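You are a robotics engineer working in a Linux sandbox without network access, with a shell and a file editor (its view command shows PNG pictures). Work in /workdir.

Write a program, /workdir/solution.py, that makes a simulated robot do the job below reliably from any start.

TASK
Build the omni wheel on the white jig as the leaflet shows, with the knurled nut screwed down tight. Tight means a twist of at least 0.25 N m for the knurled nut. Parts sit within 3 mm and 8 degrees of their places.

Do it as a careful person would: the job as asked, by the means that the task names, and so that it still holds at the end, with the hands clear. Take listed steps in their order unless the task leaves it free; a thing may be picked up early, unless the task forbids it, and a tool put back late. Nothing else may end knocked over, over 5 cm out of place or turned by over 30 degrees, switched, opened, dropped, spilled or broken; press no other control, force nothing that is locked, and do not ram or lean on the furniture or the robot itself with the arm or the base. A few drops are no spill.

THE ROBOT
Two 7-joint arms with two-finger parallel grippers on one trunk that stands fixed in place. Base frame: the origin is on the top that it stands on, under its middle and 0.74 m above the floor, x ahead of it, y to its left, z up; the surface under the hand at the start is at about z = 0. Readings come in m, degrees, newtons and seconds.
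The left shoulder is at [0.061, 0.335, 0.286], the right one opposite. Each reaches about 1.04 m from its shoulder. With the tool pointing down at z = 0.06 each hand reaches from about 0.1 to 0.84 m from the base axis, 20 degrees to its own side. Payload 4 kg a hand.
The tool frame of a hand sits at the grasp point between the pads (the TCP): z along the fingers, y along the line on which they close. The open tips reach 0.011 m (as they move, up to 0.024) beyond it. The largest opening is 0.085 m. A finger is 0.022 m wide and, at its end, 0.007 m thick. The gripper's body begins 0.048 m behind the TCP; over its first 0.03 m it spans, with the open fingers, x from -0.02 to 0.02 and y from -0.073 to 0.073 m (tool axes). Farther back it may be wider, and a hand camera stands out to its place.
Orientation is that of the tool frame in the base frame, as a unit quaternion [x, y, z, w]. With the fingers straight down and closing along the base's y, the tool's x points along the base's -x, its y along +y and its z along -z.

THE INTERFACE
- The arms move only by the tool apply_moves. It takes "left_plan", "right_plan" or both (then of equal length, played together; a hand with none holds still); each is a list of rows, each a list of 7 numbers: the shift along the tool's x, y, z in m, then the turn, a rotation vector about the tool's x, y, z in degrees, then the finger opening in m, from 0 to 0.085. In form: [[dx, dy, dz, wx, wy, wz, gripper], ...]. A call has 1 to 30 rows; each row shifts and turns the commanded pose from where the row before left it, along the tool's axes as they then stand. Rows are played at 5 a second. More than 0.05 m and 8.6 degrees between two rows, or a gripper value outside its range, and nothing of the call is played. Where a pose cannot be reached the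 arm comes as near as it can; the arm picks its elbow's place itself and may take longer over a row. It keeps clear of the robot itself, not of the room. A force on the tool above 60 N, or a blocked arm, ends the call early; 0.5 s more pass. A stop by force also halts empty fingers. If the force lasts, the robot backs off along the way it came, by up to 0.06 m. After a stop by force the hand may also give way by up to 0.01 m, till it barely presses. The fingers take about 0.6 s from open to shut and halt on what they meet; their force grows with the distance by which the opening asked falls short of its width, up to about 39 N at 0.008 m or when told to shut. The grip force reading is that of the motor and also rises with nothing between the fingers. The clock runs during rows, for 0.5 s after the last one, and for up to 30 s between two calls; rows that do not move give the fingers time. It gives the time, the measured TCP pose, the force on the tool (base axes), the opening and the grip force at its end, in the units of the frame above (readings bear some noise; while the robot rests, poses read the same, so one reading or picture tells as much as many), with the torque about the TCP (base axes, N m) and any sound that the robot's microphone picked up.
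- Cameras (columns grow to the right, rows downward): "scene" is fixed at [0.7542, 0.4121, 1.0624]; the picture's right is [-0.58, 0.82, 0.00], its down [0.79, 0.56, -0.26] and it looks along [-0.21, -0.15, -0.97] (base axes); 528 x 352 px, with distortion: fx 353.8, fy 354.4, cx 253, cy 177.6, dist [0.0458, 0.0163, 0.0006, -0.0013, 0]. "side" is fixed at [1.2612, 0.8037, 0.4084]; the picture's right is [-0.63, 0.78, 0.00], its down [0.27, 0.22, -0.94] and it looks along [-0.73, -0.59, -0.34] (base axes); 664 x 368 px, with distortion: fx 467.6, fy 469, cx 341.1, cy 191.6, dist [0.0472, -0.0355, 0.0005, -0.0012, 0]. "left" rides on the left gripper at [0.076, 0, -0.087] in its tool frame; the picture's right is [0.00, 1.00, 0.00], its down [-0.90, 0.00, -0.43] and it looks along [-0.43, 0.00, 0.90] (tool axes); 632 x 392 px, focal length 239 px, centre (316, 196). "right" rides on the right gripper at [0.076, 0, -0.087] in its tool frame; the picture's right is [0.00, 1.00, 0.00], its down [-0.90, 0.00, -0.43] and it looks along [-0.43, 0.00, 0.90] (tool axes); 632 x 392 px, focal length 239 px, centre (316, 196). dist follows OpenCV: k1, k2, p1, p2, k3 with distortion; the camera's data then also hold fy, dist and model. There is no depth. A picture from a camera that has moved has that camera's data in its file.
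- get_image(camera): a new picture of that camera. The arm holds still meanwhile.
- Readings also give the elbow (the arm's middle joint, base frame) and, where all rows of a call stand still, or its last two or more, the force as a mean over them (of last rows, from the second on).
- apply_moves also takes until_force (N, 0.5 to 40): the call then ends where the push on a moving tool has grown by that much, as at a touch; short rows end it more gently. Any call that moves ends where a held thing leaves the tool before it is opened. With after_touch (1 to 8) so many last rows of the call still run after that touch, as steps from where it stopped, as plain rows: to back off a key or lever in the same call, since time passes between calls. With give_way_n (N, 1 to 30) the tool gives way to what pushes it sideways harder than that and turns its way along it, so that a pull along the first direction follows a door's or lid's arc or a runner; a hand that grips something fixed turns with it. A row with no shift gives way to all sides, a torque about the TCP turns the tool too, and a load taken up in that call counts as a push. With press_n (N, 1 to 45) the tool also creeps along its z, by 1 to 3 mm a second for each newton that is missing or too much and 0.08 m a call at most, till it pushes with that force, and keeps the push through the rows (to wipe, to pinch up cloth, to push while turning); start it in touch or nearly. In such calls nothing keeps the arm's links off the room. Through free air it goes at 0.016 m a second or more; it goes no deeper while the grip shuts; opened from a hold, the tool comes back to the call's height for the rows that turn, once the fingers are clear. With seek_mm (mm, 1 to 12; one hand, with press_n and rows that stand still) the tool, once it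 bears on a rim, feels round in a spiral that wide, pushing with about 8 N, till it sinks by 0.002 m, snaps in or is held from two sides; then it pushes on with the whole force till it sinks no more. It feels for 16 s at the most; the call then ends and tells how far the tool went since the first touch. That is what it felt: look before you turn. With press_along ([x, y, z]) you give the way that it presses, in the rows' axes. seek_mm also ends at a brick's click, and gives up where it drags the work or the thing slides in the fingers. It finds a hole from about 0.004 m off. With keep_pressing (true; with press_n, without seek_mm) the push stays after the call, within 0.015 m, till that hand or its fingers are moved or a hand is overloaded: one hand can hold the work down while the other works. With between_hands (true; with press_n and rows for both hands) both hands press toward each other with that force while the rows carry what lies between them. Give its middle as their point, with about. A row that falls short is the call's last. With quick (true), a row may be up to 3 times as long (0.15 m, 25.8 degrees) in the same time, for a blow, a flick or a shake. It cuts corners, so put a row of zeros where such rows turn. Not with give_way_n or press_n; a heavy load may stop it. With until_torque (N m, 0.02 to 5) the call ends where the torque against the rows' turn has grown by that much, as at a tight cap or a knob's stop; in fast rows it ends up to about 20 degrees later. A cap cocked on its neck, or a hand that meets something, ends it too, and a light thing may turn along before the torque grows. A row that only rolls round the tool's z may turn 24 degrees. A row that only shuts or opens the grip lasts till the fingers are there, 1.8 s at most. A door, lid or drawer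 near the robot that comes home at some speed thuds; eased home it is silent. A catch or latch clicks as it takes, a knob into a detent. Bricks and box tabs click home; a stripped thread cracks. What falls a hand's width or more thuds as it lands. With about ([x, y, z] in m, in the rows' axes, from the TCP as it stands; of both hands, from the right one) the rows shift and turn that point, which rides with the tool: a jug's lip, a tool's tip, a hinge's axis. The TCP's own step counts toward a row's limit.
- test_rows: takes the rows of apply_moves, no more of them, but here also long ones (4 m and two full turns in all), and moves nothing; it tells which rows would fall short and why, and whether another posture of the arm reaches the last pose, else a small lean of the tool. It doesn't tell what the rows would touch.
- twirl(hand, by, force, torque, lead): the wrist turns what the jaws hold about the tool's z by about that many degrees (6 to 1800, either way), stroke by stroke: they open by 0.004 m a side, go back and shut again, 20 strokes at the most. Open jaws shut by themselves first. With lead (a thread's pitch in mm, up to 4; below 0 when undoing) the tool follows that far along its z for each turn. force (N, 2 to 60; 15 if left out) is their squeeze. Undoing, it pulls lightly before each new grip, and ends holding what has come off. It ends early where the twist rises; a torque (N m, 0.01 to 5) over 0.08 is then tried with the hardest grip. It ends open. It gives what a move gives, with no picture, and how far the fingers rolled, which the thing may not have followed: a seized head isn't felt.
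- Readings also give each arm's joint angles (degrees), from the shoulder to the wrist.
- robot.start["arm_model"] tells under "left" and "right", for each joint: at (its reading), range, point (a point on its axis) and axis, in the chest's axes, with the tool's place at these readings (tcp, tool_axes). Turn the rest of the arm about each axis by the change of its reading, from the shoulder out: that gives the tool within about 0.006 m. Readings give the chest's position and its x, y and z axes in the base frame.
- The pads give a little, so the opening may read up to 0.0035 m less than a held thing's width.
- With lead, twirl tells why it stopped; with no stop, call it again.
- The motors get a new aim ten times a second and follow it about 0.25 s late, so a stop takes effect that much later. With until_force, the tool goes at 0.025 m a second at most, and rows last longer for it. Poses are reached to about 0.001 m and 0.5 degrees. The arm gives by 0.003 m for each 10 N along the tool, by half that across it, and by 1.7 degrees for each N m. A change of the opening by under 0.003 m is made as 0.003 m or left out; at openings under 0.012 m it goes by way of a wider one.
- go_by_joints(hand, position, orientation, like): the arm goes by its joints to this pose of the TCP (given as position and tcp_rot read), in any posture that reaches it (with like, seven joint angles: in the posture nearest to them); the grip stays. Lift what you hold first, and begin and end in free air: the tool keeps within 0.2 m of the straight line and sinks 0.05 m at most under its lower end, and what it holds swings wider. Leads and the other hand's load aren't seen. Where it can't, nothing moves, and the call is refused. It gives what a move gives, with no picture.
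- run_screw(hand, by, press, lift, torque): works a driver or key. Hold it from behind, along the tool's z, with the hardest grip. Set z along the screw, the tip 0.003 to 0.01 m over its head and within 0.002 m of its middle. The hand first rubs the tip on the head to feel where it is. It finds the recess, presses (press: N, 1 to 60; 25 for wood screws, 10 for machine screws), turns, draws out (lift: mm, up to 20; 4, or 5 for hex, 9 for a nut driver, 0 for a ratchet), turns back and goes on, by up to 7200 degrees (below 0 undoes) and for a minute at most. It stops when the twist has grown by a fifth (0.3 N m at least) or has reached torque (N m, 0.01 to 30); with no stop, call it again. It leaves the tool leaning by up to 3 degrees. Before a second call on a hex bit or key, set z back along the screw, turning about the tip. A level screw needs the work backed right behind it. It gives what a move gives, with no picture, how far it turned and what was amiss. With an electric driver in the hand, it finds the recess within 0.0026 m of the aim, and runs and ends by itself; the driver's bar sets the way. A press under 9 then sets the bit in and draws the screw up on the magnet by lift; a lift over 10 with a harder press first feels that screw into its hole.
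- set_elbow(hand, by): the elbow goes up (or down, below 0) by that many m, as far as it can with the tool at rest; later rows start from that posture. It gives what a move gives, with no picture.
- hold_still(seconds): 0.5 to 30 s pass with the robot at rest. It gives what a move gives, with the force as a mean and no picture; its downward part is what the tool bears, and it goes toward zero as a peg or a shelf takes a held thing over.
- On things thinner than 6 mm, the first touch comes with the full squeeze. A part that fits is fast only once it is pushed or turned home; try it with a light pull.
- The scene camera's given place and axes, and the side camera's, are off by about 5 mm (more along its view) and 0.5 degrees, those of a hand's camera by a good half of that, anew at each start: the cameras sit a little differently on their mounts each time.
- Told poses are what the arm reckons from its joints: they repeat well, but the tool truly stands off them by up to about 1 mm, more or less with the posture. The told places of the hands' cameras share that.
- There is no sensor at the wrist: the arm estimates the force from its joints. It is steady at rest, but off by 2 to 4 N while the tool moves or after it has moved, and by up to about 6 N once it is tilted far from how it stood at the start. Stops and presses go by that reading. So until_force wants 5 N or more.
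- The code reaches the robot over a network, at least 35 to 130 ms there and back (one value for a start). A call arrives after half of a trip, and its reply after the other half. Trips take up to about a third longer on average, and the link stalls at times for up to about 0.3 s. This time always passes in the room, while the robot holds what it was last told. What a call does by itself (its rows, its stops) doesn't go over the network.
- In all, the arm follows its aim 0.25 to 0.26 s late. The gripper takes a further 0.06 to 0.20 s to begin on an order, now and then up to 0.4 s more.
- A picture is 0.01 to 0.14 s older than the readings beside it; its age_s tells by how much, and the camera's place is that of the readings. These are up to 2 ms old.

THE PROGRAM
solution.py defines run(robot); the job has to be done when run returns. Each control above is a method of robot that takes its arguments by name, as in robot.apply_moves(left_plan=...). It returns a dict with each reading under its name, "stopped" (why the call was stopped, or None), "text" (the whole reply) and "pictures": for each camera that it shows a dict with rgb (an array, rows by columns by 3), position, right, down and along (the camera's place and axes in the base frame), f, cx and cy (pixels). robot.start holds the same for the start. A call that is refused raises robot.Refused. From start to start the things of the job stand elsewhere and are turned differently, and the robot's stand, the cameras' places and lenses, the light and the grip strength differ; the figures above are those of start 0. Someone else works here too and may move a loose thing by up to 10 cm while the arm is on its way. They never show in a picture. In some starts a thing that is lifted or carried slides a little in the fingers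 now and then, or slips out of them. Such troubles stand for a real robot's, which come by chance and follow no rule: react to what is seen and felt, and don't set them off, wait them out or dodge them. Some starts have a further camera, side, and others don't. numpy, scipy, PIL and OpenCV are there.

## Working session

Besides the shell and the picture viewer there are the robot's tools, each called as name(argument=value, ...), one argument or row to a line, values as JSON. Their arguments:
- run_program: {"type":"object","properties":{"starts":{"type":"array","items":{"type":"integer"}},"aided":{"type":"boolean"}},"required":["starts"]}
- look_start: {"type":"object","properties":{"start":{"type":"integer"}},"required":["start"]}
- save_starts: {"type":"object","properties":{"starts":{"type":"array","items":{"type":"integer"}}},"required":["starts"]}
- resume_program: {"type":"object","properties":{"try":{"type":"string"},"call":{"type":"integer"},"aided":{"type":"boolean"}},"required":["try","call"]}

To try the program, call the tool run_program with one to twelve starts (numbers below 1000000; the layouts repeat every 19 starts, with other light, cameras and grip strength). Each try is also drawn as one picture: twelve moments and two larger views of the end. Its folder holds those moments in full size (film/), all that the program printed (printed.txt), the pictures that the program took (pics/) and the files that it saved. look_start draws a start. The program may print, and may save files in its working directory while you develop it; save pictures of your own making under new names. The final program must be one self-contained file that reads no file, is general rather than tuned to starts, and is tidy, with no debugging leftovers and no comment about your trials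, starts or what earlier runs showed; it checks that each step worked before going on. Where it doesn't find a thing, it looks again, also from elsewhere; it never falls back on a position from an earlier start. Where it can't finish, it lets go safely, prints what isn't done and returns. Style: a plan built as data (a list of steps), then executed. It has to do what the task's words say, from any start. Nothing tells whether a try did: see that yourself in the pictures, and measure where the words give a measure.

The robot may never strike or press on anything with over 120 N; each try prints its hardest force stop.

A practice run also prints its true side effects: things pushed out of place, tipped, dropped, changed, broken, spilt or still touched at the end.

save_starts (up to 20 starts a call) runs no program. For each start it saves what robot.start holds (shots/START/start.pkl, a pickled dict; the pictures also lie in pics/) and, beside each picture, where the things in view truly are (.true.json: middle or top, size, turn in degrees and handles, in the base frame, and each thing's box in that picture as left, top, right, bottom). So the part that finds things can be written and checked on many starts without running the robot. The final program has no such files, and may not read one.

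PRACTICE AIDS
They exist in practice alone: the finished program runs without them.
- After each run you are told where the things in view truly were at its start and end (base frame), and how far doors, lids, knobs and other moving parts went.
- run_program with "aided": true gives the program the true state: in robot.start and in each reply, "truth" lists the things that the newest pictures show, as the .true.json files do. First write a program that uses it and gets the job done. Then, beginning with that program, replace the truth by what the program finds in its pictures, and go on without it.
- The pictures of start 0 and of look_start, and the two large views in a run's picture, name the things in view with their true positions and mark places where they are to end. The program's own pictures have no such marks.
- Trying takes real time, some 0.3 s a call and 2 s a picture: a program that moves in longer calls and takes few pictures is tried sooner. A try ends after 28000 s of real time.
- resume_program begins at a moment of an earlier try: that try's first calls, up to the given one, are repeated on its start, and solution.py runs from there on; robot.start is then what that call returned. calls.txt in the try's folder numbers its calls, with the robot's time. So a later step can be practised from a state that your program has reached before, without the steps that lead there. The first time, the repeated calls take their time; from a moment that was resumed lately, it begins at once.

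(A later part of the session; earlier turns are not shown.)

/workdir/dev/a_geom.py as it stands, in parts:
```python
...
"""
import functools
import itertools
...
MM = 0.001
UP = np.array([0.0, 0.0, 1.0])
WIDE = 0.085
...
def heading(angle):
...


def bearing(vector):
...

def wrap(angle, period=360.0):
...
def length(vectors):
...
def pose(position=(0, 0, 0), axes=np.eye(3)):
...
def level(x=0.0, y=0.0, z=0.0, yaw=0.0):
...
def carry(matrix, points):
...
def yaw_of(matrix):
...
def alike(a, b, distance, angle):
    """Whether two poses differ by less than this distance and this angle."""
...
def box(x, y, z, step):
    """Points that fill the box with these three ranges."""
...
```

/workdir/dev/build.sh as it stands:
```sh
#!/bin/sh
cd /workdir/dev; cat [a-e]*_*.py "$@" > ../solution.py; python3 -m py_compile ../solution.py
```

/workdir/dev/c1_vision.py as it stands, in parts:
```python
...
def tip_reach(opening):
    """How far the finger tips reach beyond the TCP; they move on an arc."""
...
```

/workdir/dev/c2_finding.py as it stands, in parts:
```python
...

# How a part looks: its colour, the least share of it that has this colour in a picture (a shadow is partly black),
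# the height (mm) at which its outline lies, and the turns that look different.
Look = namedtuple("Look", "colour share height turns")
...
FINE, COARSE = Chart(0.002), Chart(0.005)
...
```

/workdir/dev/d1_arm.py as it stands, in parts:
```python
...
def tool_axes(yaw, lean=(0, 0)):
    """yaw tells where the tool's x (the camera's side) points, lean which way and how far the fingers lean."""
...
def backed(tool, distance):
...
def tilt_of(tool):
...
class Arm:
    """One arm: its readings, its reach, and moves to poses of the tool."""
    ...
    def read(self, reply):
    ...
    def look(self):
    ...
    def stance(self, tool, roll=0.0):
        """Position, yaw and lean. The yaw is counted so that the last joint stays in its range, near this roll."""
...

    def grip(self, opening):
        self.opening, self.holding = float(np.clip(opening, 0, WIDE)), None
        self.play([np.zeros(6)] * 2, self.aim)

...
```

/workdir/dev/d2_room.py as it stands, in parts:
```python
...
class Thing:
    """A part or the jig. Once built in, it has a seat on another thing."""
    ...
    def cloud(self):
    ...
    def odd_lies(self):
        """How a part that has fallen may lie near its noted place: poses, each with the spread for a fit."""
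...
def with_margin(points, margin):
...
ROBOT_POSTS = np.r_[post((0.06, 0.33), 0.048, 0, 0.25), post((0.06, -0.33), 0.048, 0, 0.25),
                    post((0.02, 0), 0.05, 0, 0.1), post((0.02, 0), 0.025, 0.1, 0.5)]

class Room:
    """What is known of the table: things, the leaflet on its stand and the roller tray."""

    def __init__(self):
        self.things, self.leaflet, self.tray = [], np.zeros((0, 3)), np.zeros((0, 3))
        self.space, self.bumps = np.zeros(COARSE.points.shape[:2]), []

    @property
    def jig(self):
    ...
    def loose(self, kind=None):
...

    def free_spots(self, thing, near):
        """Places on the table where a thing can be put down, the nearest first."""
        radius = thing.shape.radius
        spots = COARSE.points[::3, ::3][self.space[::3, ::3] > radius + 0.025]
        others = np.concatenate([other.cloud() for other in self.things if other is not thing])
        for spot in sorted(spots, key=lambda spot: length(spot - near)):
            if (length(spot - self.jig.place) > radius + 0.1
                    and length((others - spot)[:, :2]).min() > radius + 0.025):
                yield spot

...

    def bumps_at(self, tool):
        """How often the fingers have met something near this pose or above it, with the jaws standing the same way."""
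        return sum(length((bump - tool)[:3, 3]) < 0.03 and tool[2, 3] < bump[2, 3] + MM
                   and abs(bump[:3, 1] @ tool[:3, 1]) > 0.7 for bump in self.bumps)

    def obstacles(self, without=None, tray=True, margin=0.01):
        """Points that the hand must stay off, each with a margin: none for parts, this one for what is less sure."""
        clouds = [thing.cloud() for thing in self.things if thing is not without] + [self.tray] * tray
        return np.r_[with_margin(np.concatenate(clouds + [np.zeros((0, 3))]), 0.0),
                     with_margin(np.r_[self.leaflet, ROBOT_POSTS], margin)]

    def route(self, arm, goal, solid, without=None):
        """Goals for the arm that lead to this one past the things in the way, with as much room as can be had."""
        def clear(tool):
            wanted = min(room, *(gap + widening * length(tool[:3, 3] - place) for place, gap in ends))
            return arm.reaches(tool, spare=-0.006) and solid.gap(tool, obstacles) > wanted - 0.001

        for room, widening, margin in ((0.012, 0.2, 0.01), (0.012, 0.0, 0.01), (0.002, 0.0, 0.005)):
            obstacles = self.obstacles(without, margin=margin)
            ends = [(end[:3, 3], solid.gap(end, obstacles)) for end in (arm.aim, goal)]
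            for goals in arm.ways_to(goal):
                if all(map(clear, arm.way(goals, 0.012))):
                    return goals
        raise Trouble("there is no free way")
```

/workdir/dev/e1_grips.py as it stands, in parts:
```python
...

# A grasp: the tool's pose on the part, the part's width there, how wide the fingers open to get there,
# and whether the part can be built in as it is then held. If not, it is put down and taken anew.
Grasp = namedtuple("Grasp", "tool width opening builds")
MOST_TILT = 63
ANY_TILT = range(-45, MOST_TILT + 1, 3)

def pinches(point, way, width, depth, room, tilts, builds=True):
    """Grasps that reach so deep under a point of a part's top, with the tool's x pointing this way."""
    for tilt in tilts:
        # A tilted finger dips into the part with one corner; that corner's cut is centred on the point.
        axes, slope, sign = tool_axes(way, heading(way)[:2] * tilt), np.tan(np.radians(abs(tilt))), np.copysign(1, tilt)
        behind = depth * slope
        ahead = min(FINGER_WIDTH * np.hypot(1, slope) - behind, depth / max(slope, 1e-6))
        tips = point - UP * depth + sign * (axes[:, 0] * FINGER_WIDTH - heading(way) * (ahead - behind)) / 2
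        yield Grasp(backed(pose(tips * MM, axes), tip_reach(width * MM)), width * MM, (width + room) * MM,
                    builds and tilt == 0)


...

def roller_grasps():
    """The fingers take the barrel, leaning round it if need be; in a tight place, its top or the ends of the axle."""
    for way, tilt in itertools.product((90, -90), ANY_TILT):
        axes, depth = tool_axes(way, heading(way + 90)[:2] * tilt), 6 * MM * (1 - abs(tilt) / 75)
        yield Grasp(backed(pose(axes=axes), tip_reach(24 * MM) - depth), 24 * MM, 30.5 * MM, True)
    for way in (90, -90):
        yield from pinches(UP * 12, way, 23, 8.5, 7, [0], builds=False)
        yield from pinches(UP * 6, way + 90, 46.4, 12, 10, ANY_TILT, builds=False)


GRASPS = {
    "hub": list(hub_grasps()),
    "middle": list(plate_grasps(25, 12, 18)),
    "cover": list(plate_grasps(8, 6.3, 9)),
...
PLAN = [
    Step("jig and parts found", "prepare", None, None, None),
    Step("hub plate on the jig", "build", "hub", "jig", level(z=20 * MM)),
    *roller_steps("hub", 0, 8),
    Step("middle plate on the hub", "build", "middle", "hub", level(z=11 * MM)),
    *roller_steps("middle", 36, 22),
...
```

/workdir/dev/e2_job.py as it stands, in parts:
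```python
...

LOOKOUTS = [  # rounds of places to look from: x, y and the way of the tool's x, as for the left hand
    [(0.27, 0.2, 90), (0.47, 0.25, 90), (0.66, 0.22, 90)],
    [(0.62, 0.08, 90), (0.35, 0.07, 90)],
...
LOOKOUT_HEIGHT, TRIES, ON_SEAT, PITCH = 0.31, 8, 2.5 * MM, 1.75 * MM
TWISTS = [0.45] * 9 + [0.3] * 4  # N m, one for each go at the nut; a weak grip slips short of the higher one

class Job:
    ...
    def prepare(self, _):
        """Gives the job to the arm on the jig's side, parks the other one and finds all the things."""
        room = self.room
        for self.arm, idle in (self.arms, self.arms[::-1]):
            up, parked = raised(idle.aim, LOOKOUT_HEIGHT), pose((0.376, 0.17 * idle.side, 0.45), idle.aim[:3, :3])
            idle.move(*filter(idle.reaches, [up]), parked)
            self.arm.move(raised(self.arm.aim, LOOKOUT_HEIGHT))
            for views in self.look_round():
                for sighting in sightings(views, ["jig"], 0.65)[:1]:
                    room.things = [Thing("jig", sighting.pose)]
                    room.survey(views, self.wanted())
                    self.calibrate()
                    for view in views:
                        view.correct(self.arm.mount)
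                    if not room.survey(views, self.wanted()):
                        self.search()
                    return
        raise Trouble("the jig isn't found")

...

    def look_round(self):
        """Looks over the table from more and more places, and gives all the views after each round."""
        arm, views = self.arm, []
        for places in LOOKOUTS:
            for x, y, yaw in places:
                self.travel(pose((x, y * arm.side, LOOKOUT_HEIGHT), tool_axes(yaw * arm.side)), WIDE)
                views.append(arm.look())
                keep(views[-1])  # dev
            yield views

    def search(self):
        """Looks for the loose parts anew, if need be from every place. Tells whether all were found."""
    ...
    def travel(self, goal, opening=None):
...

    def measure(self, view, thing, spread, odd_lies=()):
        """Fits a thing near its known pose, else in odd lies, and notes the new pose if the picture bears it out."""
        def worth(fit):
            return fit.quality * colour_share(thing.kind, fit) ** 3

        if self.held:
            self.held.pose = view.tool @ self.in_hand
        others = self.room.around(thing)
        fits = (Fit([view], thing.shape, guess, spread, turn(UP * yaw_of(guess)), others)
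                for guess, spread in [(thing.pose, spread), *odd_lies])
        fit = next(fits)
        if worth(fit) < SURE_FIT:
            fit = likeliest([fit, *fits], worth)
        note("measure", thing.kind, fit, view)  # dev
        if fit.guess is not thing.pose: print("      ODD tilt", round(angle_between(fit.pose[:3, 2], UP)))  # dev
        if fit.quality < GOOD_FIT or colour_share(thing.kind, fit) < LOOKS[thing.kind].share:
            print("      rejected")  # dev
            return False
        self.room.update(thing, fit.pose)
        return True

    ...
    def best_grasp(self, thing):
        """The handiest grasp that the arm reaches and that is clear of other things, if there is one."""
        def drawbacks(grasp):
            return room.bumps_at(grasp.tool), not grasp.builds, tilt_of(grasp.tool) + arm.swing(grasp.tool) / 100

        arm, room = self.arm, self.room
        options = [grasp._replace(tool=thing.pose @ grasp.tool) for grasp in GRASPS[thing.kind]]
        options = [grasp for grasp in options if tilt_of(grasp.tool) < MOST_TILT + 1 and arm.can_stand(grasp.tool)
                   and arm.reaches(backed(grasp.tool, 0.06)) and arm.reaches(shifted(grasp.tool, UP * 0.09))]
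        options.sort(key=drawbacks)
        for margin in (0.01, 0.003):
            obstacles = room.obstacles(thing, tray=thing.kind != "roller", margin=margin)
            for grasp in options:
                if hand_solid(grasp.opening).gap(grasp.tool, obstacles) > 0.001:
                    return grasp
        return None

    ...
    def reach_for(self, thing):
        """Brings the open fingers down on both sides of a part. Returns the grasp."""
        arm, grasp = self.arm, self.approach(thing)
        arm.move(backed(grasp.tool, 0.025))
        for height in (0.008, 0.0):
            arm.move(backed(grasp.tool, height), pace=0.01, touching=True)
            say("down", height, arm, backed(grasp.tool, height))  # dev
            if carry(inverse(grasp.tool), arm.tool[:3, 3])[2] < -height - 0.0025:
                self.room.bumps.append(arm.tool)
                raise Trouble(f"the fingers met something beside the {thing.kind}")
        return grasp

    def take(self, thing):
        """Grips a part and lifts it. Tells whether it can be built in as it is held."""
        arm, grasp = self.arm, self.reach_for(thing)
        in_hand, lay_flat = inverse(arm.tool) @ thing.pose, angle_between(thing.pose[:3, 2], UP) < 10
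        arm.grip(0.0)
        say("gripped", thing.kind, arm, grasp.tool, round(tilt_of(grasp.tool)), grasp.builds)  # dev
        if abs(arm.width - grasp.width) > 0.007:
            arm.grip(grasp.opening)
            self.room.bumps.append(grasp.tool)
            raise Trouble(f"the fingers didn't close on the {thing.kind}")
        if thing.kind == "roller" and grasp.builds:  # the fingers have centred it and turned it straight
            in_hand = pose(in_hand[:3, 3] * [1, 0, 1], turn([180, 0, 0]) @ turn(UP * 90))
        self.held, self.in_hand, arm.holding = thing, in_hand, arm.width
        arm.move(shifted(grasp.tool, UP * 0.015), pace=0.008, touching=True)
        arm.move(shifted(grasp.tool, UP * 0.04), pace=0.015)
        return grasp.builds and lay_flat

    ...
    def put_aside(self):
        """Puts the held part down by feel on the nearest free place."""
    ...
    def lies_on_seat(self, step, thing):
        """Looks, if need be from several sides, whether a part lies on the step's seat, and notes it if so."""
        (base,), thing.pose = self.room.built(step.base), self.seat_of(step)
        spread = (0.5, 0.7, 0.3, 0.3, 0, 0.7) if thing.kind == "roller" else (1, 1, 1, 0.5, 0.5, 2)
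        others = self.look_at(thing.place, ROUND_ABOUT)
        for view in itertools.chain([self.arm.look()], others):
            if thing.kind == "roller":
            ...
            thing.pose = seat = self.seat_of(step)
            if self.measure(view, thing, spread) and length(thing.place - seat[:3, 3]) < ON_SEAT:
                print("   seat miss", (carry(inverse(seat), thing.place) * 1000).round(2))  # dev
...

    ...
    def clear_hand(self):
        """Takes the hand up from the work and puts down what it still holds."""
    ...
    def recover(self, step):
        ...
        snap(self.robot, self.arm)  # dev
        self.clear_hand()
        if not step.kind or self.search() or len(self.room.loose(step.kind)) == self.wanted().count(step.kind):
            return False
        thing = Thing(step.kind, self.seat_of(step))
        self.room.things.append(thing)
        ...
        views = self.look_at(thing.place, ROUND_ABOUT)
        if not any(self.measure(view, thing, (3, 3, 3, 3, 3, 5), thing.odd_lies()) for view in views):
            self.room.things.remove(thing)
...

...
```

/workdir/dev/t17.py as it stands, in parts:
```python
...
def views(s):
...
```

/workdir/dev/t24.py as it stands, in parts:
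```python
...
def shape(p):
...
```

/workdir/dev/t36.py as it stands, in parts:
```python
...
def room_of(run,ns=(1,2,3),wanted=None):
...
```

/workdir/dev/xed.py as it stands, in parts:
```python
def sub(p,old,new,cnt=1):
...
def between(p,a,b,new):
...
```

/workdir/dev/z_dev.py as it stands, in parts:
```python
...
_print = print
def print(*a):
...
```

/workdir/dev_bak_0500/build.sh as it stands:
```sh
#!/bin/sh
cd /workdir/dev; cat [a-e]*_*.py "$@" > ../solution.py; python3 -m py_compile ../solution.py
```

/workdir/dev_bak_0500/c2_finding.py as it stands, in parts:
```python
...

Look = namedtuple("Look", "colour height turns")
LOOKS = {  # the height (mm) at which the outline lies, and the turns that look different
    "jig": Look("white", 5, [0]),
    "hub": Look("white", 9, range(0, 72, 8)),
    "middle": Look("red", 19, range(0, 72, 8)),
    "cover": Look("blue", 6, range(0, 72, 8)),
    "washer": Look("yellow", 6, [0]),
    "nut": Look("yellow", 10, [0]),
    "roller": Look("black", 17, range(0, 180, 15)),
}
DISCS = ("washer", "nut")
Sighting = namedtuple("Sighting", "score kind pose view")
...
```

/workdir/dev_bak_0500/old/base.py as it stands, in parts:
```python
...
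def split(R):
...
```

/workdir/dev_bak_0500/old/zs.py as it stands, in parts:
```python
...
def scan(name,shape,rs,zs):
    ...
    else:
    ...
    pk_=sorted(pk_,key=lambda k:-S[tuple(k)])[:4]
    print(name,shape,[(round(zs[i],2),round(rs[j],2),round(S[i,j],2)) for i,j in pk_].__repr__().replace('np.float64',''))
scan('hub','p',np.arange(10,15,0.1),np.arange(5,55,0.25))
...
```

```bash
cd /workdir; python3 - <<'E'
import glob,re,numpy as np,os
np.set_printoptions(linewidth=220)
for d in sorted(glob.glob('runs/013_*')+glob.glob('runs/020_*')+glob.glob('runs/024_*')):
    J=np.array([list(map(int,m.split())) for m in re.findall(r' t [\d.]+ \[([-\d ]+)\]',open(d+'/log.txt').read())])
    print(os.path.basename(d),'min',J.min(0),'max',J.max(0),''.join('F' if j<0 and abs(a)>90 else 'b' if j<0 else '.' for a,j in J[:,:2]))
E
```

```text
013_start100 min [ -4  28 -19  30 -48 -29 -83] max [ 52  81  34 144  23  81 101] ...................................
013_start102 min [  4  28  -5  34 -85   6 -90] max [ 81  74  48 143   6  79 101] ...................................
013_start104 min [ -25   30  -54   30  -12  -18 -111] max [ 30  80  21 142  90  84  77] ...................................
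013_start106 min [ -8  29 -21  30 -59 -19 -93] max [ 44  81  30 143  35  80  93] ...................................
013_start108 min [ -21   30  -40   30  -18    2 -110] max [ 30  81  19 143  81  81  90] .................................
013_start109 min [ -26   30  -47   28   -9  -28 -102] max [ 26  82   8 142  91  83  79] .....................................
013_start113 min [-19  30 -42  30 -22 -35 -93] max [ 42  83  22 143  72  80  82] .....................................
013_start117 min [ -4  27 -23  33 -47   0 -92] max [ 73  73  31 144  31  76  96] ....................................
020_start190 min [-17  29 -37  29 -27   1 -92] max [ 37  78  18 143  52  78  86] .................................
020_start191 min [-18  30 -39  30 -23   1 -93] max [ 32  78  14 143  66  79  91] ...................................
020_start194 min [-29  30 -50  33 -18   3 -95] max [ 28  75   8 143  90  82  86] ...............................
020_start195 min [ -5  29 -18  30 -50 -31 -84] max [ 50  82  34 143  24  81  99] ...................................
020_start198 min [  -4   29  -14   34  -61    0 -109] max [ 49  72  41 144  24  83  98] .....................................
020_start200 min [-19  30 -43  31 -22   3 -94] max [ 32  76  16 142  73  80  82] ...................................
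020_start202 min [-11  29 -27  28 -28 -22 -90] max [ 35  81  20 142  43  87  94] ...................................
020_start203 min [-19  30 -42  30 -22   1 -99] max [ 33  81  19 143  64  79  91] ...................................
020_start204 min [-22  30 -40  28 -15 -27 -96] max [ 30  82  11 143  82  81  82] .....................................
020_start205 min [ -28   30  -52   33  -10    7 -104] max [ 28  76   2 142  88  82  79] .................................
020_start206 min [-21  30 -42  40 -21   5 -93] max [ 42  71  22 143  72  80  86] ...................................
020_start207 min [  -8   29  -19   37  -52    1 -108] max [ 54  70  35 143  24  82 104] .....................................
024_start300 min [-158  -77 -167   39  -81    1 -142] max [  8  73  -6 143  75  85 128] .........FFFFFFFFFFFFFFFFFFFFFF
024_start311 min [ -36   32  -61   35   16   -8 -139] max [ 18  72   8 134  68  78  57] ........................
024_start321 min [-166  -80 -167   34  -93    1 -153] max [ 22  78 -10 143  78 100 134] .........FFFFFFFFFFFFFFFFFFFFFFFFFFFFFFFFF
024_start324 min [ -32   30  -67   31  -12    0 -121] max [ 34  78  12 142  72  92  91] .....................................
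024_start329 min [-150  -27 -155   79  -36   17 -102] max [ 24  52   1 140  89  63  95] ............F
024_start333 min [-167  -78 -164   31  -82   13 -139] max [  7  60 -22 143  94  87 130] ............FFFFFFFFFFFFFFFFFFF
```

```bash
cd /workdir/dev; cat > z_probe.py <<'E'

def run(robot):
    robot.start["pictures"] = {c: robot.get_image(camera=c)["pictures"][c] for c in ("left", "right", "scene")}
    job = Job(robot); job.arm = arm = job.arms[0] if job.arms[0].hand == "left" else job.arms[1]
    def show(): _print(arm.reply["t"], arm.reply["left_joint angles"], arm.reply["left_elbow"], arm.stance(arm.tool).round(3), arm.reply["stopped"])
    job.room.things = [Thing("jig", level(0.505, 0.202, 0, 0))]
    job.travel(pose((0.47, 0.25, 0.31), tool_axes(90)), WIDE); show()
    for k in range(2):
        try:
            arm.read(robot.go_by_joints(hand="left", position=arm.reply["left_position"], orientation=arm.reply["left_tcp_rot"], like=[0, 20, 0, 90, 0, 70, -90])); show(); arm.aim = arm.tool
            _print([l for l in arm.reply["text"].split("\n") if not l.startswith(("left_", "right_", "chest"))])
        except robot.Refused as r: _print("refused", r)
        for _ in range(3):
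            for v in job.look_round(): break
            show(); job.travel(pose((0.5, 0.2, 0.14), tool_axes(-60)), WIDE); job.travel(pose((0.2, 0.2, 0.14), tool_axes(0)), WIDE)
        job.travel(pose((0.47, 0.25, 0.31), tool_axes(90)), WIDE); show()
    arm.read(robot.set_elbow(hand="left", by=0.3)); show()
E
sh build.sh z_dev.py z_probe.py
```

```text
(no output)
```

resume_program(
  try="024_start333",
  call=453,
)

```text
start 333: the program ran to its end; ended at 727 s after 57 calls; force stops 0; side effects: none; picture: runs/027_start333/film.png
truly, at the start (base frame, m): hub plate middle [0.648, 0.272, 0.031], turned -3.0 degrees; middle plate middle [0.53, 0.048, 0.013], turned -137.0 degrees; cover plate middle [0.952, 0.303, 0.004], turned -20.0 degrees; thrust washer middle [0.807, 0.0, 0.004], turned 164.0 degrees; wheel roller middle [0.365, 0.259, 0.018], turned 180.0 degrees; wheel roller middle [0.312, 0.259, 0.018], turned 180.0 degrees; wheel roller middle [0.261, 0.259, 0.018], turned 180.0 degrees; wheel roller middle [0.208, 0.259, 0.018], turned 180.0 degrees; wheel roller middle [0.156, 0.259, 0.018], turned 180.0 degrees; wheel roller middle [0.365, 0.175, 0.018], turned 180.0 degrees; wheel roller middle [0.312, 0.175, 0.018], turned 180.0 degrees; wheel roller middle [0.261, 0.175, 0.018], turned 180.0 degrees; wheel roller middle [0.208, 0.175, 0.018], turned 180.0 degrees; wheel roller middle [0.156, 0.175, 0.018], turned 180.0 degrees; knurled nut middle [0.852, 0.168, 0.007], turned 85.0 degrees; leaflet middle [0.441, -0.175, 0.133], turned 173.0 degrees
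truly, at the end (base frame, m): hub plate middle [0.504, 0.203, 0.051], turned -37.0 degrees; middle plate middle [0.505, 0.202, 0.044], turned 179.0 degrees; cover plate middle [0.866, 0.305, 0.004], turned -20.0 degrees; thrust washer middle [0.807, 0.0, 0.004], turned 164.0 degrees; wheel roller middle [0.491, 0.251, 0.028], turned 107.0 degrees; wheel roller middle [0.488, 0.154, 0.028], turned -110.0 degrees; wheel roller middle [0.522, 0.249, 0.053], turned -109.0 degrees; wheel roller middle [0.463, 0.173, 0.053], turned 35.0 degrees; wheel roller middle [0.555, 0.2, 0.053], turned -1.0 degrees; wheel roller middle [0.546, 0.23, 0.028], turned -145.0 degrees; wheel roller middle [0.455, 0.202, 0.028], turned 178.0 degrees; wheel roller middle [0.545, 0.171, 0.028], turned 143.0 degrees; wheel roller middle [0.465, 0.232, 0.053], turned -37.0 degrees; wheel roller middle [0.519, 0.154, 0.053], turned 107.0 degrees; knurled nut middle [0.852, 0.168, 0.007], turned 85.0 degrees; leaflet middle [0.441, -0.175, 0.133], turned 173.0 degrees
621.7 [-123.9, -47.8, -78.3, 86.3, -47.8, 101.4, -50.7] [0.2271, 0.0621, 0.5641] [ 0.47   0.251  0.31  89.676 -0.082 -0.243] None
628.3 [8.7, 15.4, -2.5, 87.8, 0.4, 76.8, -100.7] [0.171, 0.3189, 0.692] [ 0.47   0.251  0.31  89.514 -0.001 -0.162] None
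['t: 628.3']
634.4 [10.5, 45.2, 0.3, 38.0, -0.2, 97.1, -100.3] [0.3552, 0.2811, 0.5821] [ 0.659  0.219  0.31  90.    -0.243  0.081] None
649.2 [4.4, 46.1, -19.1, 38.1, 13.8, 97.1, -106.3] [0.3621, 0.3131, 0.5791] [ 0.66   0.22   0.31  90.162  0.081  0.081] None
664.4 [-3.0, 50.8, -49.0, 37.7, 36.5, 100.9, -114.7] [0.3821, 0.3551, 0.556] [ 0.659  0.22   0.309 89.676  0.081  0.081] None
674.9 [-28.3, 26.4, -60.1, 86.0, 22.6, 81.1, -122.7] [0.2163, 0.424, 0.6652] [ 0.471  0.249  0.308 89.838 -0.405 -0.08 ] None
678.4 [10.4, 16.2, -0.8, 87.2, 0.1, 77.3, -100.9] [0.1759, 0.314, 0.6901] [ 0.472  0.248  0.308 89.838 -0.648  0.001] None
['t: 678.4']
684.4 [11.0, 44.9, 1.9, 38.6, -1.1, 96.6, -99.7] [0.3533, 0.279, 0.5842] [ 0.659  0.22   0.31  89.838  0.     0.162] None
699.0 [4.4, 46.4, -19.6, 37.7, 14.3, 97.4, -106.2] [0.363, 0.3122, 0.5779] [ 0.66   0.219  0.31  89.919  0.     0.162] None
713.8 [-2.2, 50.3, -45.7, 37.0, 34.1, 100.8, -113.9] [0.3801, 0.3501, 0.5581] [ 0.66   0.221  0.311 90.162  0.     0.   ] None
724.9 [-28.8, 25.5, -59.6, 86.5, 21.8, 80.5, -122.1] [0.2102, 0.4219, 0.6679] [ 0.47   0.251  0.31  90.324 -0.08  -0.243] None
726.5 [-16.1, 19.2, -37.1, 87.0, 11.4, 77.7, -112.1] [0.1869, 0.3739, 0.6851] [ 0.47   0.251  0.31  90.162  0.    -0.324] None
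```

```bash
cd /workdir/dev; cat > /tmp/e.py <<'E'
from xed import *
# colour thresholds
between('c2_finding.py','# How a part looks','DISCS =','''Look = namedtuple("Look", "colour height turns")
LOOKS = {  # the height (mm) at which the outline lies, and the turns that look different
    "jig": Look("white", 5, [0]),
    "hub": Look("white", 9, range(0, 72, 8)),
    "middle": Look("red", 19, range(0, 72, 8)),
    "cover": Look("blue", 6, range(0, 72, 8)),
    "washer": Look("yellow", 6, [0]),
    "nut": Look("yellow", 10, [0]),
    "roller": Look("black", 17, range(0, 180, 15)),
}
''')
sub('e2_job.py','def measure(self, view, thing, spread, odd_lies=()):','def measure(self, view, thing, spread, odd_lies=(), least_colour=0.5):')
sub('e2_job.py','< LOOKS[thing.kind].share','< least_colour')
sub('e2_job.py','if self.measure(view, thing, spread) and length','if self.measure(view, thing, spread, (), SURE_COLOUR) and length')
sub('e2_job.py','thing.odd_lies()) for view in views)','thing.odd_lies(), SURE_COLOUR) for view in views)')
sub('e2_job.py','TWISTS = [','SURE_COLOUR = 0.78  # the shadow in an empty pocket is partly as black as a roller\nTWISTS = [')
# posture
sub('d1_arm.py','''    def grip(self''','''    def unwind(self):
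        """Puts the elbow back on top: it drifts aside as the arm goes to and fro, till a joint runs out."""
        if abs(self.reply[self.hand + "_joint angles"][2]) > 20:
            with contextlib.suppress(self.robot.Refused):
                self.read(self.robot.go_by_joints(hand=self.hand, position=self.reply[self.hand + "_position"],
                                                  orientation=self.reply[self.hand + "_tcp_rot"],
                                                  like=[0, 20, 0, 90, 0, 70, self.roll]))
                self.aim = self.tool

    def grip(self''')
sub('a_geom.py','import functools','import contextlib\nimport functools')
sub('e2_job.py','''        arm, views = self.arm, []
        for places in LOOKOUTS:
            for x, y, yaw in places:
                self.travel(pose((x, y * arm.side, LOOKOUT_HEIGHT), tool_axes(yaw * arm.side)), WIDE)
                views.append(arm.look())
''','''        views = []
        for places in LOOKOUTS:
            for place in places:
                self.go_to_lookout(*place)
                views.append(self.arm.look())
''')
sub('e2_job.py','''    def look_round(self):''','''    def go_to_lookout(self, x, y, yaw):
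        self.travel(pose((x, y * self.arm.side, LOOKOUT_HEIGHT), tool_axes(yaw * self.arm.side)), WIDE)

    def look_round(self):''')
sub('e2_job.py','''        self.clear_hand()
        if not step.kind or''','''        self.clear_hand()
        self.go_to_lookout(*HOME)
        self.arm.unwind()
        if not step.kind or''')
sub('e2_job.py','''LOOKOUTS = [  # rounds of places to look from: x, y and the way of the tool's x, as for the left hand
    [(0.27, 0.2, 90), (0.47, 0.25, 90),''','''HOME = (0.47, 0.25, 90)
LOOKOUTS = [  # rounds of places to look from: x, y and the way of the tool's x, as for the left hand
    [(0.27, 0.2, 90), HOME,''')
# rails
sub('d2_room.py','''class Room:''','''RAILS = np.concatenate([box((-26, 26), (side * 18, side * 25), (15, 21), 3.5) for side in (-1, 1)]) * MM


class Room:''')
sub('d2_room.py','''        self.things, self.leaflet, self.tray = [], np.zeros((0, 3)), np.zeros((0, 3))
        self.space, self.bumps = np.zeros(COARSE.points.shape[:2]), []
''','''        self.things, self.bumps, self.space = [], [], np.zeros(COARSE.points.shape[:2])
        self.leaflet = self.tray = self.rails = np.zeros((0, 3))
''')
sub('d2_room.py','''    def free_spots''','''    def note_rails(self):
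        """Notes where the tray's rails run, from the rollers that lie on them side by side."""
        poses = [roller.pose for roller in self.loose("roller") if roller.place[2] > 0.015]
        if poses:
            yaw = bearing(np.median([heading(2 * yaw_of(where)) for where in poses], 0)) / 2
            self.rails = np.concatenate([carry(level(*where[:2, 3], 0, yaw), RAILS) for where in poses])

    def free_spots''')
between('d2_room.py','    def bumps_at','    def route','''    def bumps_at(self, tool):
        """How much the fingers have met near this pose; a bump in nearly the same pose counts twice."""
        return sum(alike(bump, tool, 0.03, angle) for bump in self.bumps for angle in (8, 45))

    def obstacles(self, without=None, into_tray=False, margin=0.01):
        """Points that the hand must stay off, each with a margin: none for parts, this one for what is less sure."""
        clouds = [thing.cloud() for thing in self.things if thing is not without]
        return np.r_[with_margin(np.concatenate(clouds + [self.rails if into_tray else self.tray]), 0.0),
                     with_margin(np.r_[self.leaflet, ROBOT_POSTS], margin)]

''')
sub('e2_job.py','room.obstacles(thing, tray=thing.kind != "roller", margin=margin)','room.obstacles(thing, thing.kind == "roller", margin)')
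sub('e2_job.py','''                        self.search()
                    return
''','''                        self.search()
                    return room.note_rails()
''')
sub('e2_job.py','''height - 0.0025:
                self.room.bumps.append(arm.tool)''','''height - 0.0025:
                self.room.bumps.append(grasp.tool)''')
# grasps
between('e1_grips.py','# A grasp:','MOST_TILT =','''# A grasp: the tool's pose on the part, the part's width there, how wide the fingers open to get there, and how
# awkward it is. A part is built in only with a grasp that is not awkward at all; else it is put down and taken anew.
Grasp = namedtuple("Grasp", "tool width opening awkward")
''')
sub('e1_grips.py','tilts, builds=True):','tilts, awkward=0):')
sub('e1_grips.py','builds and tilt == 0)','awkward + (tilt != 0))')
between('e1_grips.py','def roller_grasps','GRASPS = {','''def roller_grasps():
    """The fingers take the barrel, leaning round it if need be; in a tight place, the ends of the axle."""
    for way, tilt in itertools.product((90, -90), ANY_TILT):
        axes, depth = tool_axes(way, heading(way + 90)[:2] * tilt), 6 * MM * (1 - abs(tilt) / 75)
        yield Grasp(backed(pose(axes=axes), tip_reach(24 * MM) - depth), 24 * MM, 30.5 * MM, 0)
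    for way in (0, 180):
        yield from pinches(UP * 5, way, 46.4, 10, 7, ANY_TILT, awkward=1)
        for skew, aside in itertools.product(range(-21, 22, 7), (0, -2, 2, -4, 4)):
            yield from pinches(UP * 5 + heading(way + skew) * aside, way + skew, 46.4, 10, 7, [0],
                               awkward=2 + abs(skew) * 0.4 + abs(aside))


''')
sub('e2_job.py','not grasp.builds, tilt_of','grasp.awkward, tilt_of')
sub('e2_job.py','grasp.builds)  # dev','grasp.awkward)  # dev')
sub('e2_job.py','"roller" and grasp.builds:','"roller" and not grasp.awkward:')
sub('e2_job.py','return grasp.builds and lay_flat','return lay_flat and not grasp.awkward')
E
PYTHONPATH=. python3 /tmp/e.py; sh build.sh z_dev.py; cd ..; cat > dev/t39.py <<'E'
import sys; sys.path.insert(0,'dev')
from t36 import *
rng=np.random.default_rng(0)
for run,side,x0,x1,ys in (('024_start300',1,.15,.37,(.175,.217,.259)),('024_start311',-1,.63,.85,(-.175,-.217,-.259))):
    room,ok,L=room_of(run); room.note_rails()
    print(run,[(round(t.place[1]*1000,1),round(wrap(yaw_of(t.pose),180))) for t in room.loose('roller')],len(room.rails))
    arm=Arm.__new__(Arm); arm.side=side; arm.shoulder=np.array([.061,.335*side,.286]); arm.aim=pose((.66,.22*side,.31),tool_axes(90*side)); arm.roll=-100*side
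    job=Job.__new__(Job); job.arm,job.room=arm,room
    t0=time.time(); print([(round(tilt_of(g.tool)),g.awkward) for g in map(job.best_grasp,room.loose('roller'))],time.time()-t0)
    room.things=[t for t in room.things if t.kind!='roller']; out=[]
    for k in range(40):
        th=rng.uniform(-32,32); lat=max(0,17.5-max(16.4*abs(np.sin(np.radians(th)))+9.7*np.cos(np.radians(th)),12,23.2*abs(np.sin(np.radians(th)))+2.5))
        t=Thing('roller',level(rng.uniform(x0,x1),rng.choice(ys)+rng.uniform(-lat,lat)/1000,.0175,90+th)); t0=time.time(); g=job.best_grasp(t)
        out.append((round(abs(th)),round(t.place[0],2),g and (round(tilt_of(g.tool)),round(g.awkward,1))))
    print(sorted(out,key=lambda o:o[0]),time.time()-t0)
E
export OMP_NUM_THREADS=1 OPENBLAS_NUM_THREADS=1; python3 dev/t39.py | sed 's/np.float64//g'
```

```text
024_start300 [((258.9), 1), ((258.8), -3), ((174.8), -2), ((260.9), -2), ((174.7), 2), ((174.6), -1), ((174.9), -2), ((261.1), 2), ((261.0), -1), ((174.7), 0)] 2880
[(0, 0), (0, 0), (9, 0), (6, 0), (0, 0), (0, 0), (0, 0), (18, 0), (27, 0), (18, 0)] 0.29090404510498047
[(0, (0.24), (9, 2)), (0, (0.27), (6, 2)), (2, (0.25), (6, 2)), (3, (0.33), (24, 2)), (4, (0.21), (15, 2)), (4, (0.21), (15, 2)), (5, (0.22), None), (5, (0.31), (27, 2)), (6, (0.22), (24, 2)), (6, (0.19), (36, 2)), (6, (0.27), (24, 2)), (7, (0.37), (0, 6.8)), (8, (0.35), (0, 6.8)), (8, (0.36), (24, 2)), (9, (0.21), None), (9, (0.28), (30, 2)), (12, (0.29), (0, 11.6)), (12, (0.26), (27, 2)), (13, (0.24), None), (14, (0.15), (33, 2)), (15, (0.27), None), (15, (0.19), (36, 2)), (15, (0.29), None), (17, (0.29), (0, 7.6)), (19, (0.35), (0, 7.6)), (20, (0.35), (0, 7.6)), (21, (0.32), (0, 7.6)), (23, (0.31), (0, 7.6)), (24, (0.3), (0, 7.6)), (25, (0.31), (0, 10.4)), (25, (0.33), (0, 10.4)),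 (25, (0.2), None), (27, (0.16), None), (28, (0.22), None), (28, (0.23), None), (28, (0.23), None), (29, (0.18), None), (30, (0.15), None), (32, (0.34), None), (32, (0.36), None)] 0.18802642822265625
024_start311 [((-178.0), -4), ((-174.8), -2), ((-174.9), 2), ((-174.7), -3), ((-259.5), -1), ((-174.8), -1), ((-260.1), 0), ((-260.4), 0), ((-259.5), 1), ((-259.6), 2)] 2880
[(0, 0), (0, 0), (0, 0), (9, 0), (0, 0), (18, 0), (6, 0), (0, 0), (15, 0), (0, 0)] 0.32558536529541016
[(1, (0.85), None), (2, (0.83), None), (3, (0.76), (27, 2)), (3, (0.74), (0, 1)), (3, (0.65), (24, 2)), (4, (0.74), (27, 2)), (5, (0.67), (0, 1)), (5, (0.67), (24, 2)), (5, (0.85), None), (6, (0.83), None), (7, (0.83), None), (7, (0.77), None), (9, (0.65), (24, 2)), (11, (0.7), (0, 7.6)), (12, (0.69), (0, 6.8)), (12, (0.67), (0, 6.8)), (12, (0.67), (27, 2)), (13, (0.81), None), (14, (0.78), None), (16, (0.82), None), (16, (0.82), None), (18, (0.71), (33, 2)), (19, (0.74), (0, 9.6)), (19, (0.81), None), (20, (0.78), None), (20, (0.76), (0, 9.6)), (21, (0.72), (0, 7.6)), (21, (0.72), (0, 7.6)), (21, (0.71), (0, 7.6)), (23, (0.64), (0, 7.6)), (23, (0.78), None), (24, (0.74), (0, 10.4)), (24, (0.65), (0, 10.4)), (24, (0.77), None), (24, (0.65), (0, 10.4)), (26, (0.85), None), (26, (0.72), (0, 9.6)), (27, (0.74), (0, 12.4)), (32, (0.8), None), (32, (0.8), None)] 0.011418342590332031
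```

```bash
cd /workdir/dev; grep "^mount" ../runs/024_start311/log.txt ../runs/024_start329/log.txt; tail -1 ../runs/024_start311/calls.txt; tail -1 ../runs/024_start329/calls.txt; cat > z_probe.py <<'E'

def run(robot):
    robot.start["pictures"] = {c: robot.get_image(camera=c)["pictures"][c] for c in ("left", "right", "scene")}
    job = Job(robot); right = robot.start["left_position"][2] > 0.4
    job.arm = arm = next(a for a in job.arms if a.hand == ("right" if right else "left"))
    import re
    m = re.search(r"mount \[(.*?)\] \[(.*?)\] (\S+)", MOUNTS[right])
    arm.mount = np.array(m[1].split(), float) * [MM, MM, MM, 1, 1, 1]; p = np.array(m[2].split(), float) * MM
    room = job.room
    room.things = [Thing("jig", level(*p, float(m[3])))]
    xs = np.arange(5) * 0.0523 + (0.636 if right else 0.156)
    room.things += [Thing("roller", level(x, y * arm.side, 0.018)) for x in xs for y in (0.1748, 0.2596)]
    room.note_rails(); room.things = room.things[:1]
    hub = Thing("hub", room.jig.pose @ level(z=0.02)); hub.base = room.jig; room.things.append(hub)
    job.to_do = PLAN[8:] if right else PLAN[5:]
    job.go_to_lookout(*HOME); arm.unwind(); job.search()
    for k in range(4):
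        odd = [t for t in room.loose("roller") if abs(wrap(yaw_of(t.pose), 180)) > 30 and t.place[2] > 0.015]
        if not odd: break
        try:
            thing = odd[0]
            if not job.best_grasp(thing):
                _print("no grasp; neighbour first"); thing = min((t for t in room.loose("roller") if t is not odd[0]), key=lambda t: length(t.place - odd[0].place))
            _print(job.take(thing)); job.put_aside(); _print(job.take(thing)); job.put_aside()
        except Trouble as t:
            _print(t); job.clear_hand(); job.search()
E
echo "MOUNTS = {True: '$(grep ^mount ../runs/024_start311/log.txt)', False: '$(grep ^mount ../runs/024_start329/log.txt)'}" >> z_probe.py; sh build.sh z_dev.py z_probe.py
```

```text
../runs/024_start311/log.txt:mount [-7.07  0.7  -0.72  0.08  0.19  0.16] [ 495.   -201.77   -0.  ] 0.058387064322601906
../runs/024_start329/log.txt:mount [ 1.69  2.48 -3.48 -0.14 -0.26  0.22] [504.68 201.85  -0.  ] 35.95289605551053
359 487.2 s apply_moves
232 324.7 s apply_moves
```

resume_program(
  try="024_start311",
  call=358,
)

```text
start 311: the program ran to its end; ended at 552 s after 51 calls; force stops 0; side effects: none; picture: runs/028_start311/film.png
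truly, at the start (base frame, m): hub plate middle [0.413, -0.312, 0.031], turned -61.0 degrees; middle plate middle [0.416, -0.117, 0.013], turned 86.0 degrees; cover plate middle [0.006, -0.162, 0.004], turned -140.0 degrees; thrust washer middle [0.215, -0.333, 0.004], turned -114.0 degrees; wheel roller middle [0.636, -0.259, 0.018], turned 0.0 degrees; wheel roller middle [0.689, -0.259, 0.018], turned 0.0 degrees; wheel roller middle [0.74, -0.259, 0.018], turned 0.0 degrees; wheel roller middle [0.793, -0.259, 0.018], turned 0.0 degrees; wheel roller middle [0.845, -0.259, 0.018], turned 0.0 degrees; wheel roller middle [0.636, -0.175, 0.018], turned 0.0 degrees; wheel roller middle [0.689, -0.175, 0.018], turned 0.0 degrees; wheel roller middle [0.74, -0.175, 0.018], turned 0.0 degrees; wheel roller middle [0.793, -0.175, 0.018], turned 0.0 degrees; wheel roller middle [0.845, -0.175, 0.018], turned 0.0 degrees; knurled nut middle [0.16, -0.074, 0.007], turned -54.0 degrees; leaflet middle [0.463, 0.094, 0.133], turned -2.0 degrees
truly, at the end (base frame, m): hub plate middle [0.495, -0.2, 0.051], turned -73.0 degrees; middle plate middle [0.495, -0.202, 0.044], turned 71.0 degrees; cover plate middle [0.006, -0.162, 0.004], turned -140.0 degrees; thrust washer middle [0.215, -0.333, 0.004], turned -114.0 degrees; wheel roller middle [0.512, -0.154, 0.028], turned 71.0 degrees; wheel roller middle [0.454, -0.232, 0.028], turned 35.0 degrees; wheel roller middle [0.689, -0.08, 0.012], turned -61.0 degrees; wheel roller middle [0.793, -0.259, 0.018], turned 0.0 degrees; wheel roller middle [0.845, -0.259, 0.018], turned 0.0 degrees; wheel roller middle [0.545, -0.202, 0.028], turned -1.0 degrees; wheel roller middle [0.455, -0.172, 0.028], turned 143.0 degrees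; wheel roller middle [0.51, -0.25, 0.028], turned 107.0 degrees; wheel roller middle [0.793, -0.175, 0.018], turned 0.0 degrees; wheel roller middle [0.845, -0.175, 0.018], turned 0.0 degrees; knurled nut middle [0.16, -0.074, 0.007], turned -54.0 degrees; leaflet middle [0.463, 0.094, 0.133], turned -2.0 degrees
False
True
```

resume_program(
  try="024_start329",
  call=231,
)

```text
start 329: the program ran to its end; ended at 434 s after 79 calls; force stops 0; side effects: none; picture: runs/029_start329/film.png
truly, at the start (base frame, m): hub plate middle [0.491, 0.319, 0.031], turned -151.0 degrees; middle plate middle [0.471, 0.088, 0.013], turned 166.0 degrees; cover plate middle [0.72, 0.247, 0.004], turned -148.0 degrees; thrust washer middle [0.872, 0.147, 0.004], turned 16.0 degrees; wheel roller middle [0.365, 0.259, 0.018], turned 180.0 degrees; wheel roller middle [0.312, 0.259, 0.018], turned 180.0 degrees; wheel roller middle [0.261, 0.259, 0.018], turned 180.0 degrees; wheel roller middle [0.208, 0.259, 0.018], turned 180.0 degrees; wheel roller middle [0.156, 0.259, 0.018], turned 180.0 degrees; wheel roller middle [0.365, 0.175, 0.018], turned 180.0 degrees; wheel roller middle [0.312, 0.175, 0.018], turned 180.0 degrees; wheel roller middle [0.261, 0.175, 0.018], turned 180.0 degrees; wheel roller middle [0.208, 0.175, 0.018], turned 180.0 degrees; wheel roller middle [0.156, 0.175, 0.018], turned 180.0 degrees; knurled nut middle [0.954, 0.076, 0.007], turned -49.0 degrees; leaflet middle [0.557, -0.176, 0.133], turned -178.0 degrees
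truly, at the end (base frame, m): hub plate middle [0.507, 0.202, 0.051], turned 180.0 degrees; middle plate middle [0.476, 0.04, 0.013], turned 162.0 degrees; cover plate middle [0.72, 0.247, 0.004], turned -148.0 degrees; thrust washer middle [0.872, 0.147, 0.004], turned 16.0 degrees; wheel roller middle [0.49, 0.25, 0.028], turned 108.0 degrees; wheel roller middle [0.4, 0.34, 0.012], turned -90.0 degrees; wheel roller middle [0.25, 0.099, 0.012], turned 150.0 degrees; wheel roller middle [0.208, 0.259, 0.018], turned 180.0 degrees; wheel roller middle [0.156, 0.259, 0.018], turned 180.0 degrees; wheel roller middle [0.546, 0.231, 0.028], turned -144.0 degrees; wheel roller middle [0.454, 0.202, 0.028], turned 180.0 degrees; wheel roller middle [0.261, 0.175, 0.018], turned 180.0 degrees; wheel roller middle [0.208, 0.175, 0.018], turned 180.0 degrees; wheel roller middle [0.156, 0.175, 0.018], turned 180.0 degrees; knurled nut middle [0.954, 0.076, 0.007], turned -49.0 degrees; leaflet middle [0.557, -0.176, 0.133], turned -178.0 degrees
no grasp; neighbour first
True
True
False
True
```

```bash
cd /workdir; grep -v " id\|leaflet\|^survey" runs/028_start311/log.txt | cut -c1-150; grep -v " id\|leaflet\|^survey" runs/029_start329/log.txt | cut -c1-150 | tail -32 | head -20
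```

```text
  v4 measure roller [ 685.4 -174.5   18. ] yaw 110.5 d [ 1.1 -0.5 -0.   0.   0.   2.4] q 0.64 n 118
    down 0.008  err [-0.4  0.6 -0.2] F [0.9, -2.3, 1.8] w 0.0532 g 0.0 t 508.4 
    down 0.0  err [-0.2  0.9  0.7] F [2.1, -1.9, -0.2] w 0.0532 g 0.0 t 509.3 
    gripped roller (0, 7.6000000000000005) err [-0.1  0.8  0.8] F [1.9, -1.7, -0.2] w 0.0464 g 32.3 t 511.0 [  10   61   -9   57    9   62 -103]
  v5 held roller [685.2 -80.3  52.4] yaw 117.9 d [-0.4 -0.3 -0.   0.   0.1  0.1] q 0.44 n 104
  v5 wide roller [685.3 -76.7  48.2] yaw 118.4 d [-3.9 -1.3  4.1  0.   4.7 -0.3] q 0.59 n 107
      SLID
    lower 7  err [ 0.3  0.1 -0.6] F [1.0, -1.9, 0.4] w 0.0464 g 32.4 t 519.4 
    lower 3  err [-0.2  0.1 -0.7] F [0.4, -0.9, 0.3] w 0.0464 g 32.9 t 520.3 
    lower 0  err [-0.3  0.2  0.2] F [-0.7, 1.1, 2.3] w 0.0464 g 32.9 t 521.3 
    let go roller  err [-0.1  0.3  0.3] F [-0.7, -1.6, 1.1] w 0.0529 g 0.0 t 522.5 [  15   65  -13   49    8   66 -100]
  v6 measure roller [678.9 -84.6  11.9] yaw 118.6 d [-1.2  7.6 -0.1  0.   0.   0.3] q 0.68 n 136
    down 0.008  err [-0.2  0.5  0.2] F [1.2, 0.7, -0.5] w 0.0308 g 0.2 t 531.2 
    down 0.0  err [0.5 0.6 0.5] F [0.7, -1.6, -0.1] w 0.0308 g 0.1 t 532.2 
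    gripped roller (0, 0) err [0.5 0.6 0.8] F [0.4, -1.1, 0.7] w 0.0231 g 33.0 t 533.6 [ 12  67 -28  49  27  69  -5]
  v7 held roller [685.3 -79.   51.6] yaw 118.9 d [ 0.8 -0.4  0.2  0.  -0.  -0.1] q 0.23 n 85
  v7 wide roller [682.2 -80.8  47.9] yaw 118.9 d [-2.8 -0.3  3.9  0.   0.3 -0.1] q 0.28 n 86
    lower 32  err [ 0.5 -0.6  0.2] F [1.3, -1.5, 1.2] w 0.0231 g 32.8 t 539.7 
    lower 28  err [ 0.2  0.4 -0. ] F [1.7, -2.4, 0.7] w 0.0231 g 32.7 t 540.9 
    lower 24  err [ 0.   0.1 -0.2] F [1.1, -1.3, 1.8] w 0.0231 g 33.0 t 541.9 
    lower 20  err [-0.1 -1.1 -0.2] F [-0.8, 1.1, -0.2] w 0.0231 g 32.7 t 542.8 
    lower 16  err [-0.4  0.8 -0. ] F [1.4, -2.7, 1.1] w 0.0231 g 32.4 t 543.8 
    lower 12  err [0.1 0.1 0.3] F [1.4, -0.1, 2.0] w 0.0231 g 32.2 t 544.9 
    lower 8  err [ 0.4  0.4 -0. ] F [0.8, -2.4, 0.1] w 0.0231 g 33.4 t 546.1 
    lower 4  err [ 0.2 -0.4  0.2] F [0.4, 0.3, 0.1] w 0.0231 g 33.1 t 547.0 
    lower 0  err [ 0.  -0.3  0.2] F [-0.2, -0.6, 2.8] w 0.0231 g 32.3 t 548.2 
    let go roller  err [ 0.  -0.2  0.1] F [-0.4, -0.7, 2.7] w 0.0287 g 0.0 t 549.4 [ 13  68 -29  46  29  70  -5]
    lower 0  err [0.2 0.5 0. ] F [1.0, -0.7, 4.1] w 0.0228 g 42.2 t 367.1 
    let go roller  err [0.1 0.1 0.1] F [1.0, -0.7, 4.3] w 0.0292 g 0.1 t 368.2 [ 61  32  15 134 -28  17 -81]
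  v6 measure roller [248.8 102.   11.8] yaw 149.9 d [ 2.  -1.1 -0.2  0.   0.   0.2] q 0.76 n 141
    down 0.008  err [ 0.2  0.1 -0.1] F [0.6, 0.2, 3.4] w 0.0292 g 0.1 t 374.4 
    down 0.0  err [ 0.2 -0.3  0.1] F [1.6, 1.4, 0.8] w 0.0292 g 0.1 t 375.4 
    gripped roller (0, 0) err [ 0.2 -0.3 -0. ] F [1.6, 1.3, 0.9] w 0.0231 g 42.6 t 376.8 [ 61  32  14 135 -29  16 -81]
  v7 held roller [249.9  99.5  52. ] yaw 149.8 d [-0.7  0.   0.5  0.   0.5  0. ] q 0.67 n 83
  v7 wide roller [249.7  99.2  51.6] yaw 149.8 d [-1.  -0.   1.   0.   0.6  0. ] q 0.67 n 84
    lower 7  err [ 0.1 -0.3  0.3] F [0.6, -1.6, 2.7] w 0.0231 g 42.8 t 383.7 
    lower 3  err [-0.   0.   0.1] F [2.2, -0.3, 3.2] w 0.0231 g 42.7 t 384.9 
    lower 0  err [-0.   0.1  0.4] F [1.4, -0.5, 2.6] w 0.0231 g 42.4 t 385.9 
    let go roller  err [-0.   0.1  0.3] F [1.3, -0.5, 2.8] w 0.0287 g 0.0 t 387.1 [ 61  32  14 135 -29  16 -79]
  v8 measure roller [310.1 265.1  18. ] yaw 74.1 d [ 0.5  0.6 -0.   0.   0.  -0.5] q 0.72 n 139
    down 0.008  err [ 0.7 -0.3 -0. ] F [-0.2, 0.9, 1.7] w 0.0541 g 0.0 t 396.3 
    down 0.0  err [-0.   0.2 -0.1] F [-1.0, -0.4, 2.4] w 0.0541 g 0.0 t 397.3 
    gripped roller (0, 9.600000000000001) err [ 0.1  0.2 -0.1] F [-1.0, -0.4, 2.4] w 0.0464 g 43.7 t 399.1 [ 28  30  18 142 -42  13 -60]
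  v9 held roller [399.9 340.5  52. ] yaw 90.9 d [ 0.3 -0.3  0.4  0.   0.1 -0.3] q 0.76 n 103
  v9 wide roller [399.9 340.   51.5] yaw 90.8 d [-0.2 -0.4  0.9  0.   4.5 -0.3] q 0.78 n 123
    lower 7  err [ 0.6  0.3 -0.2] F [0.9, 0.4, 0.6] w 0.0464 g 42.3 t 406.5 
    lower 3  err [-0.2 -0.3 -0.4] F [2.0, -0.3, 0.0] w 0.0464 g 42.0 t 407.4 
```

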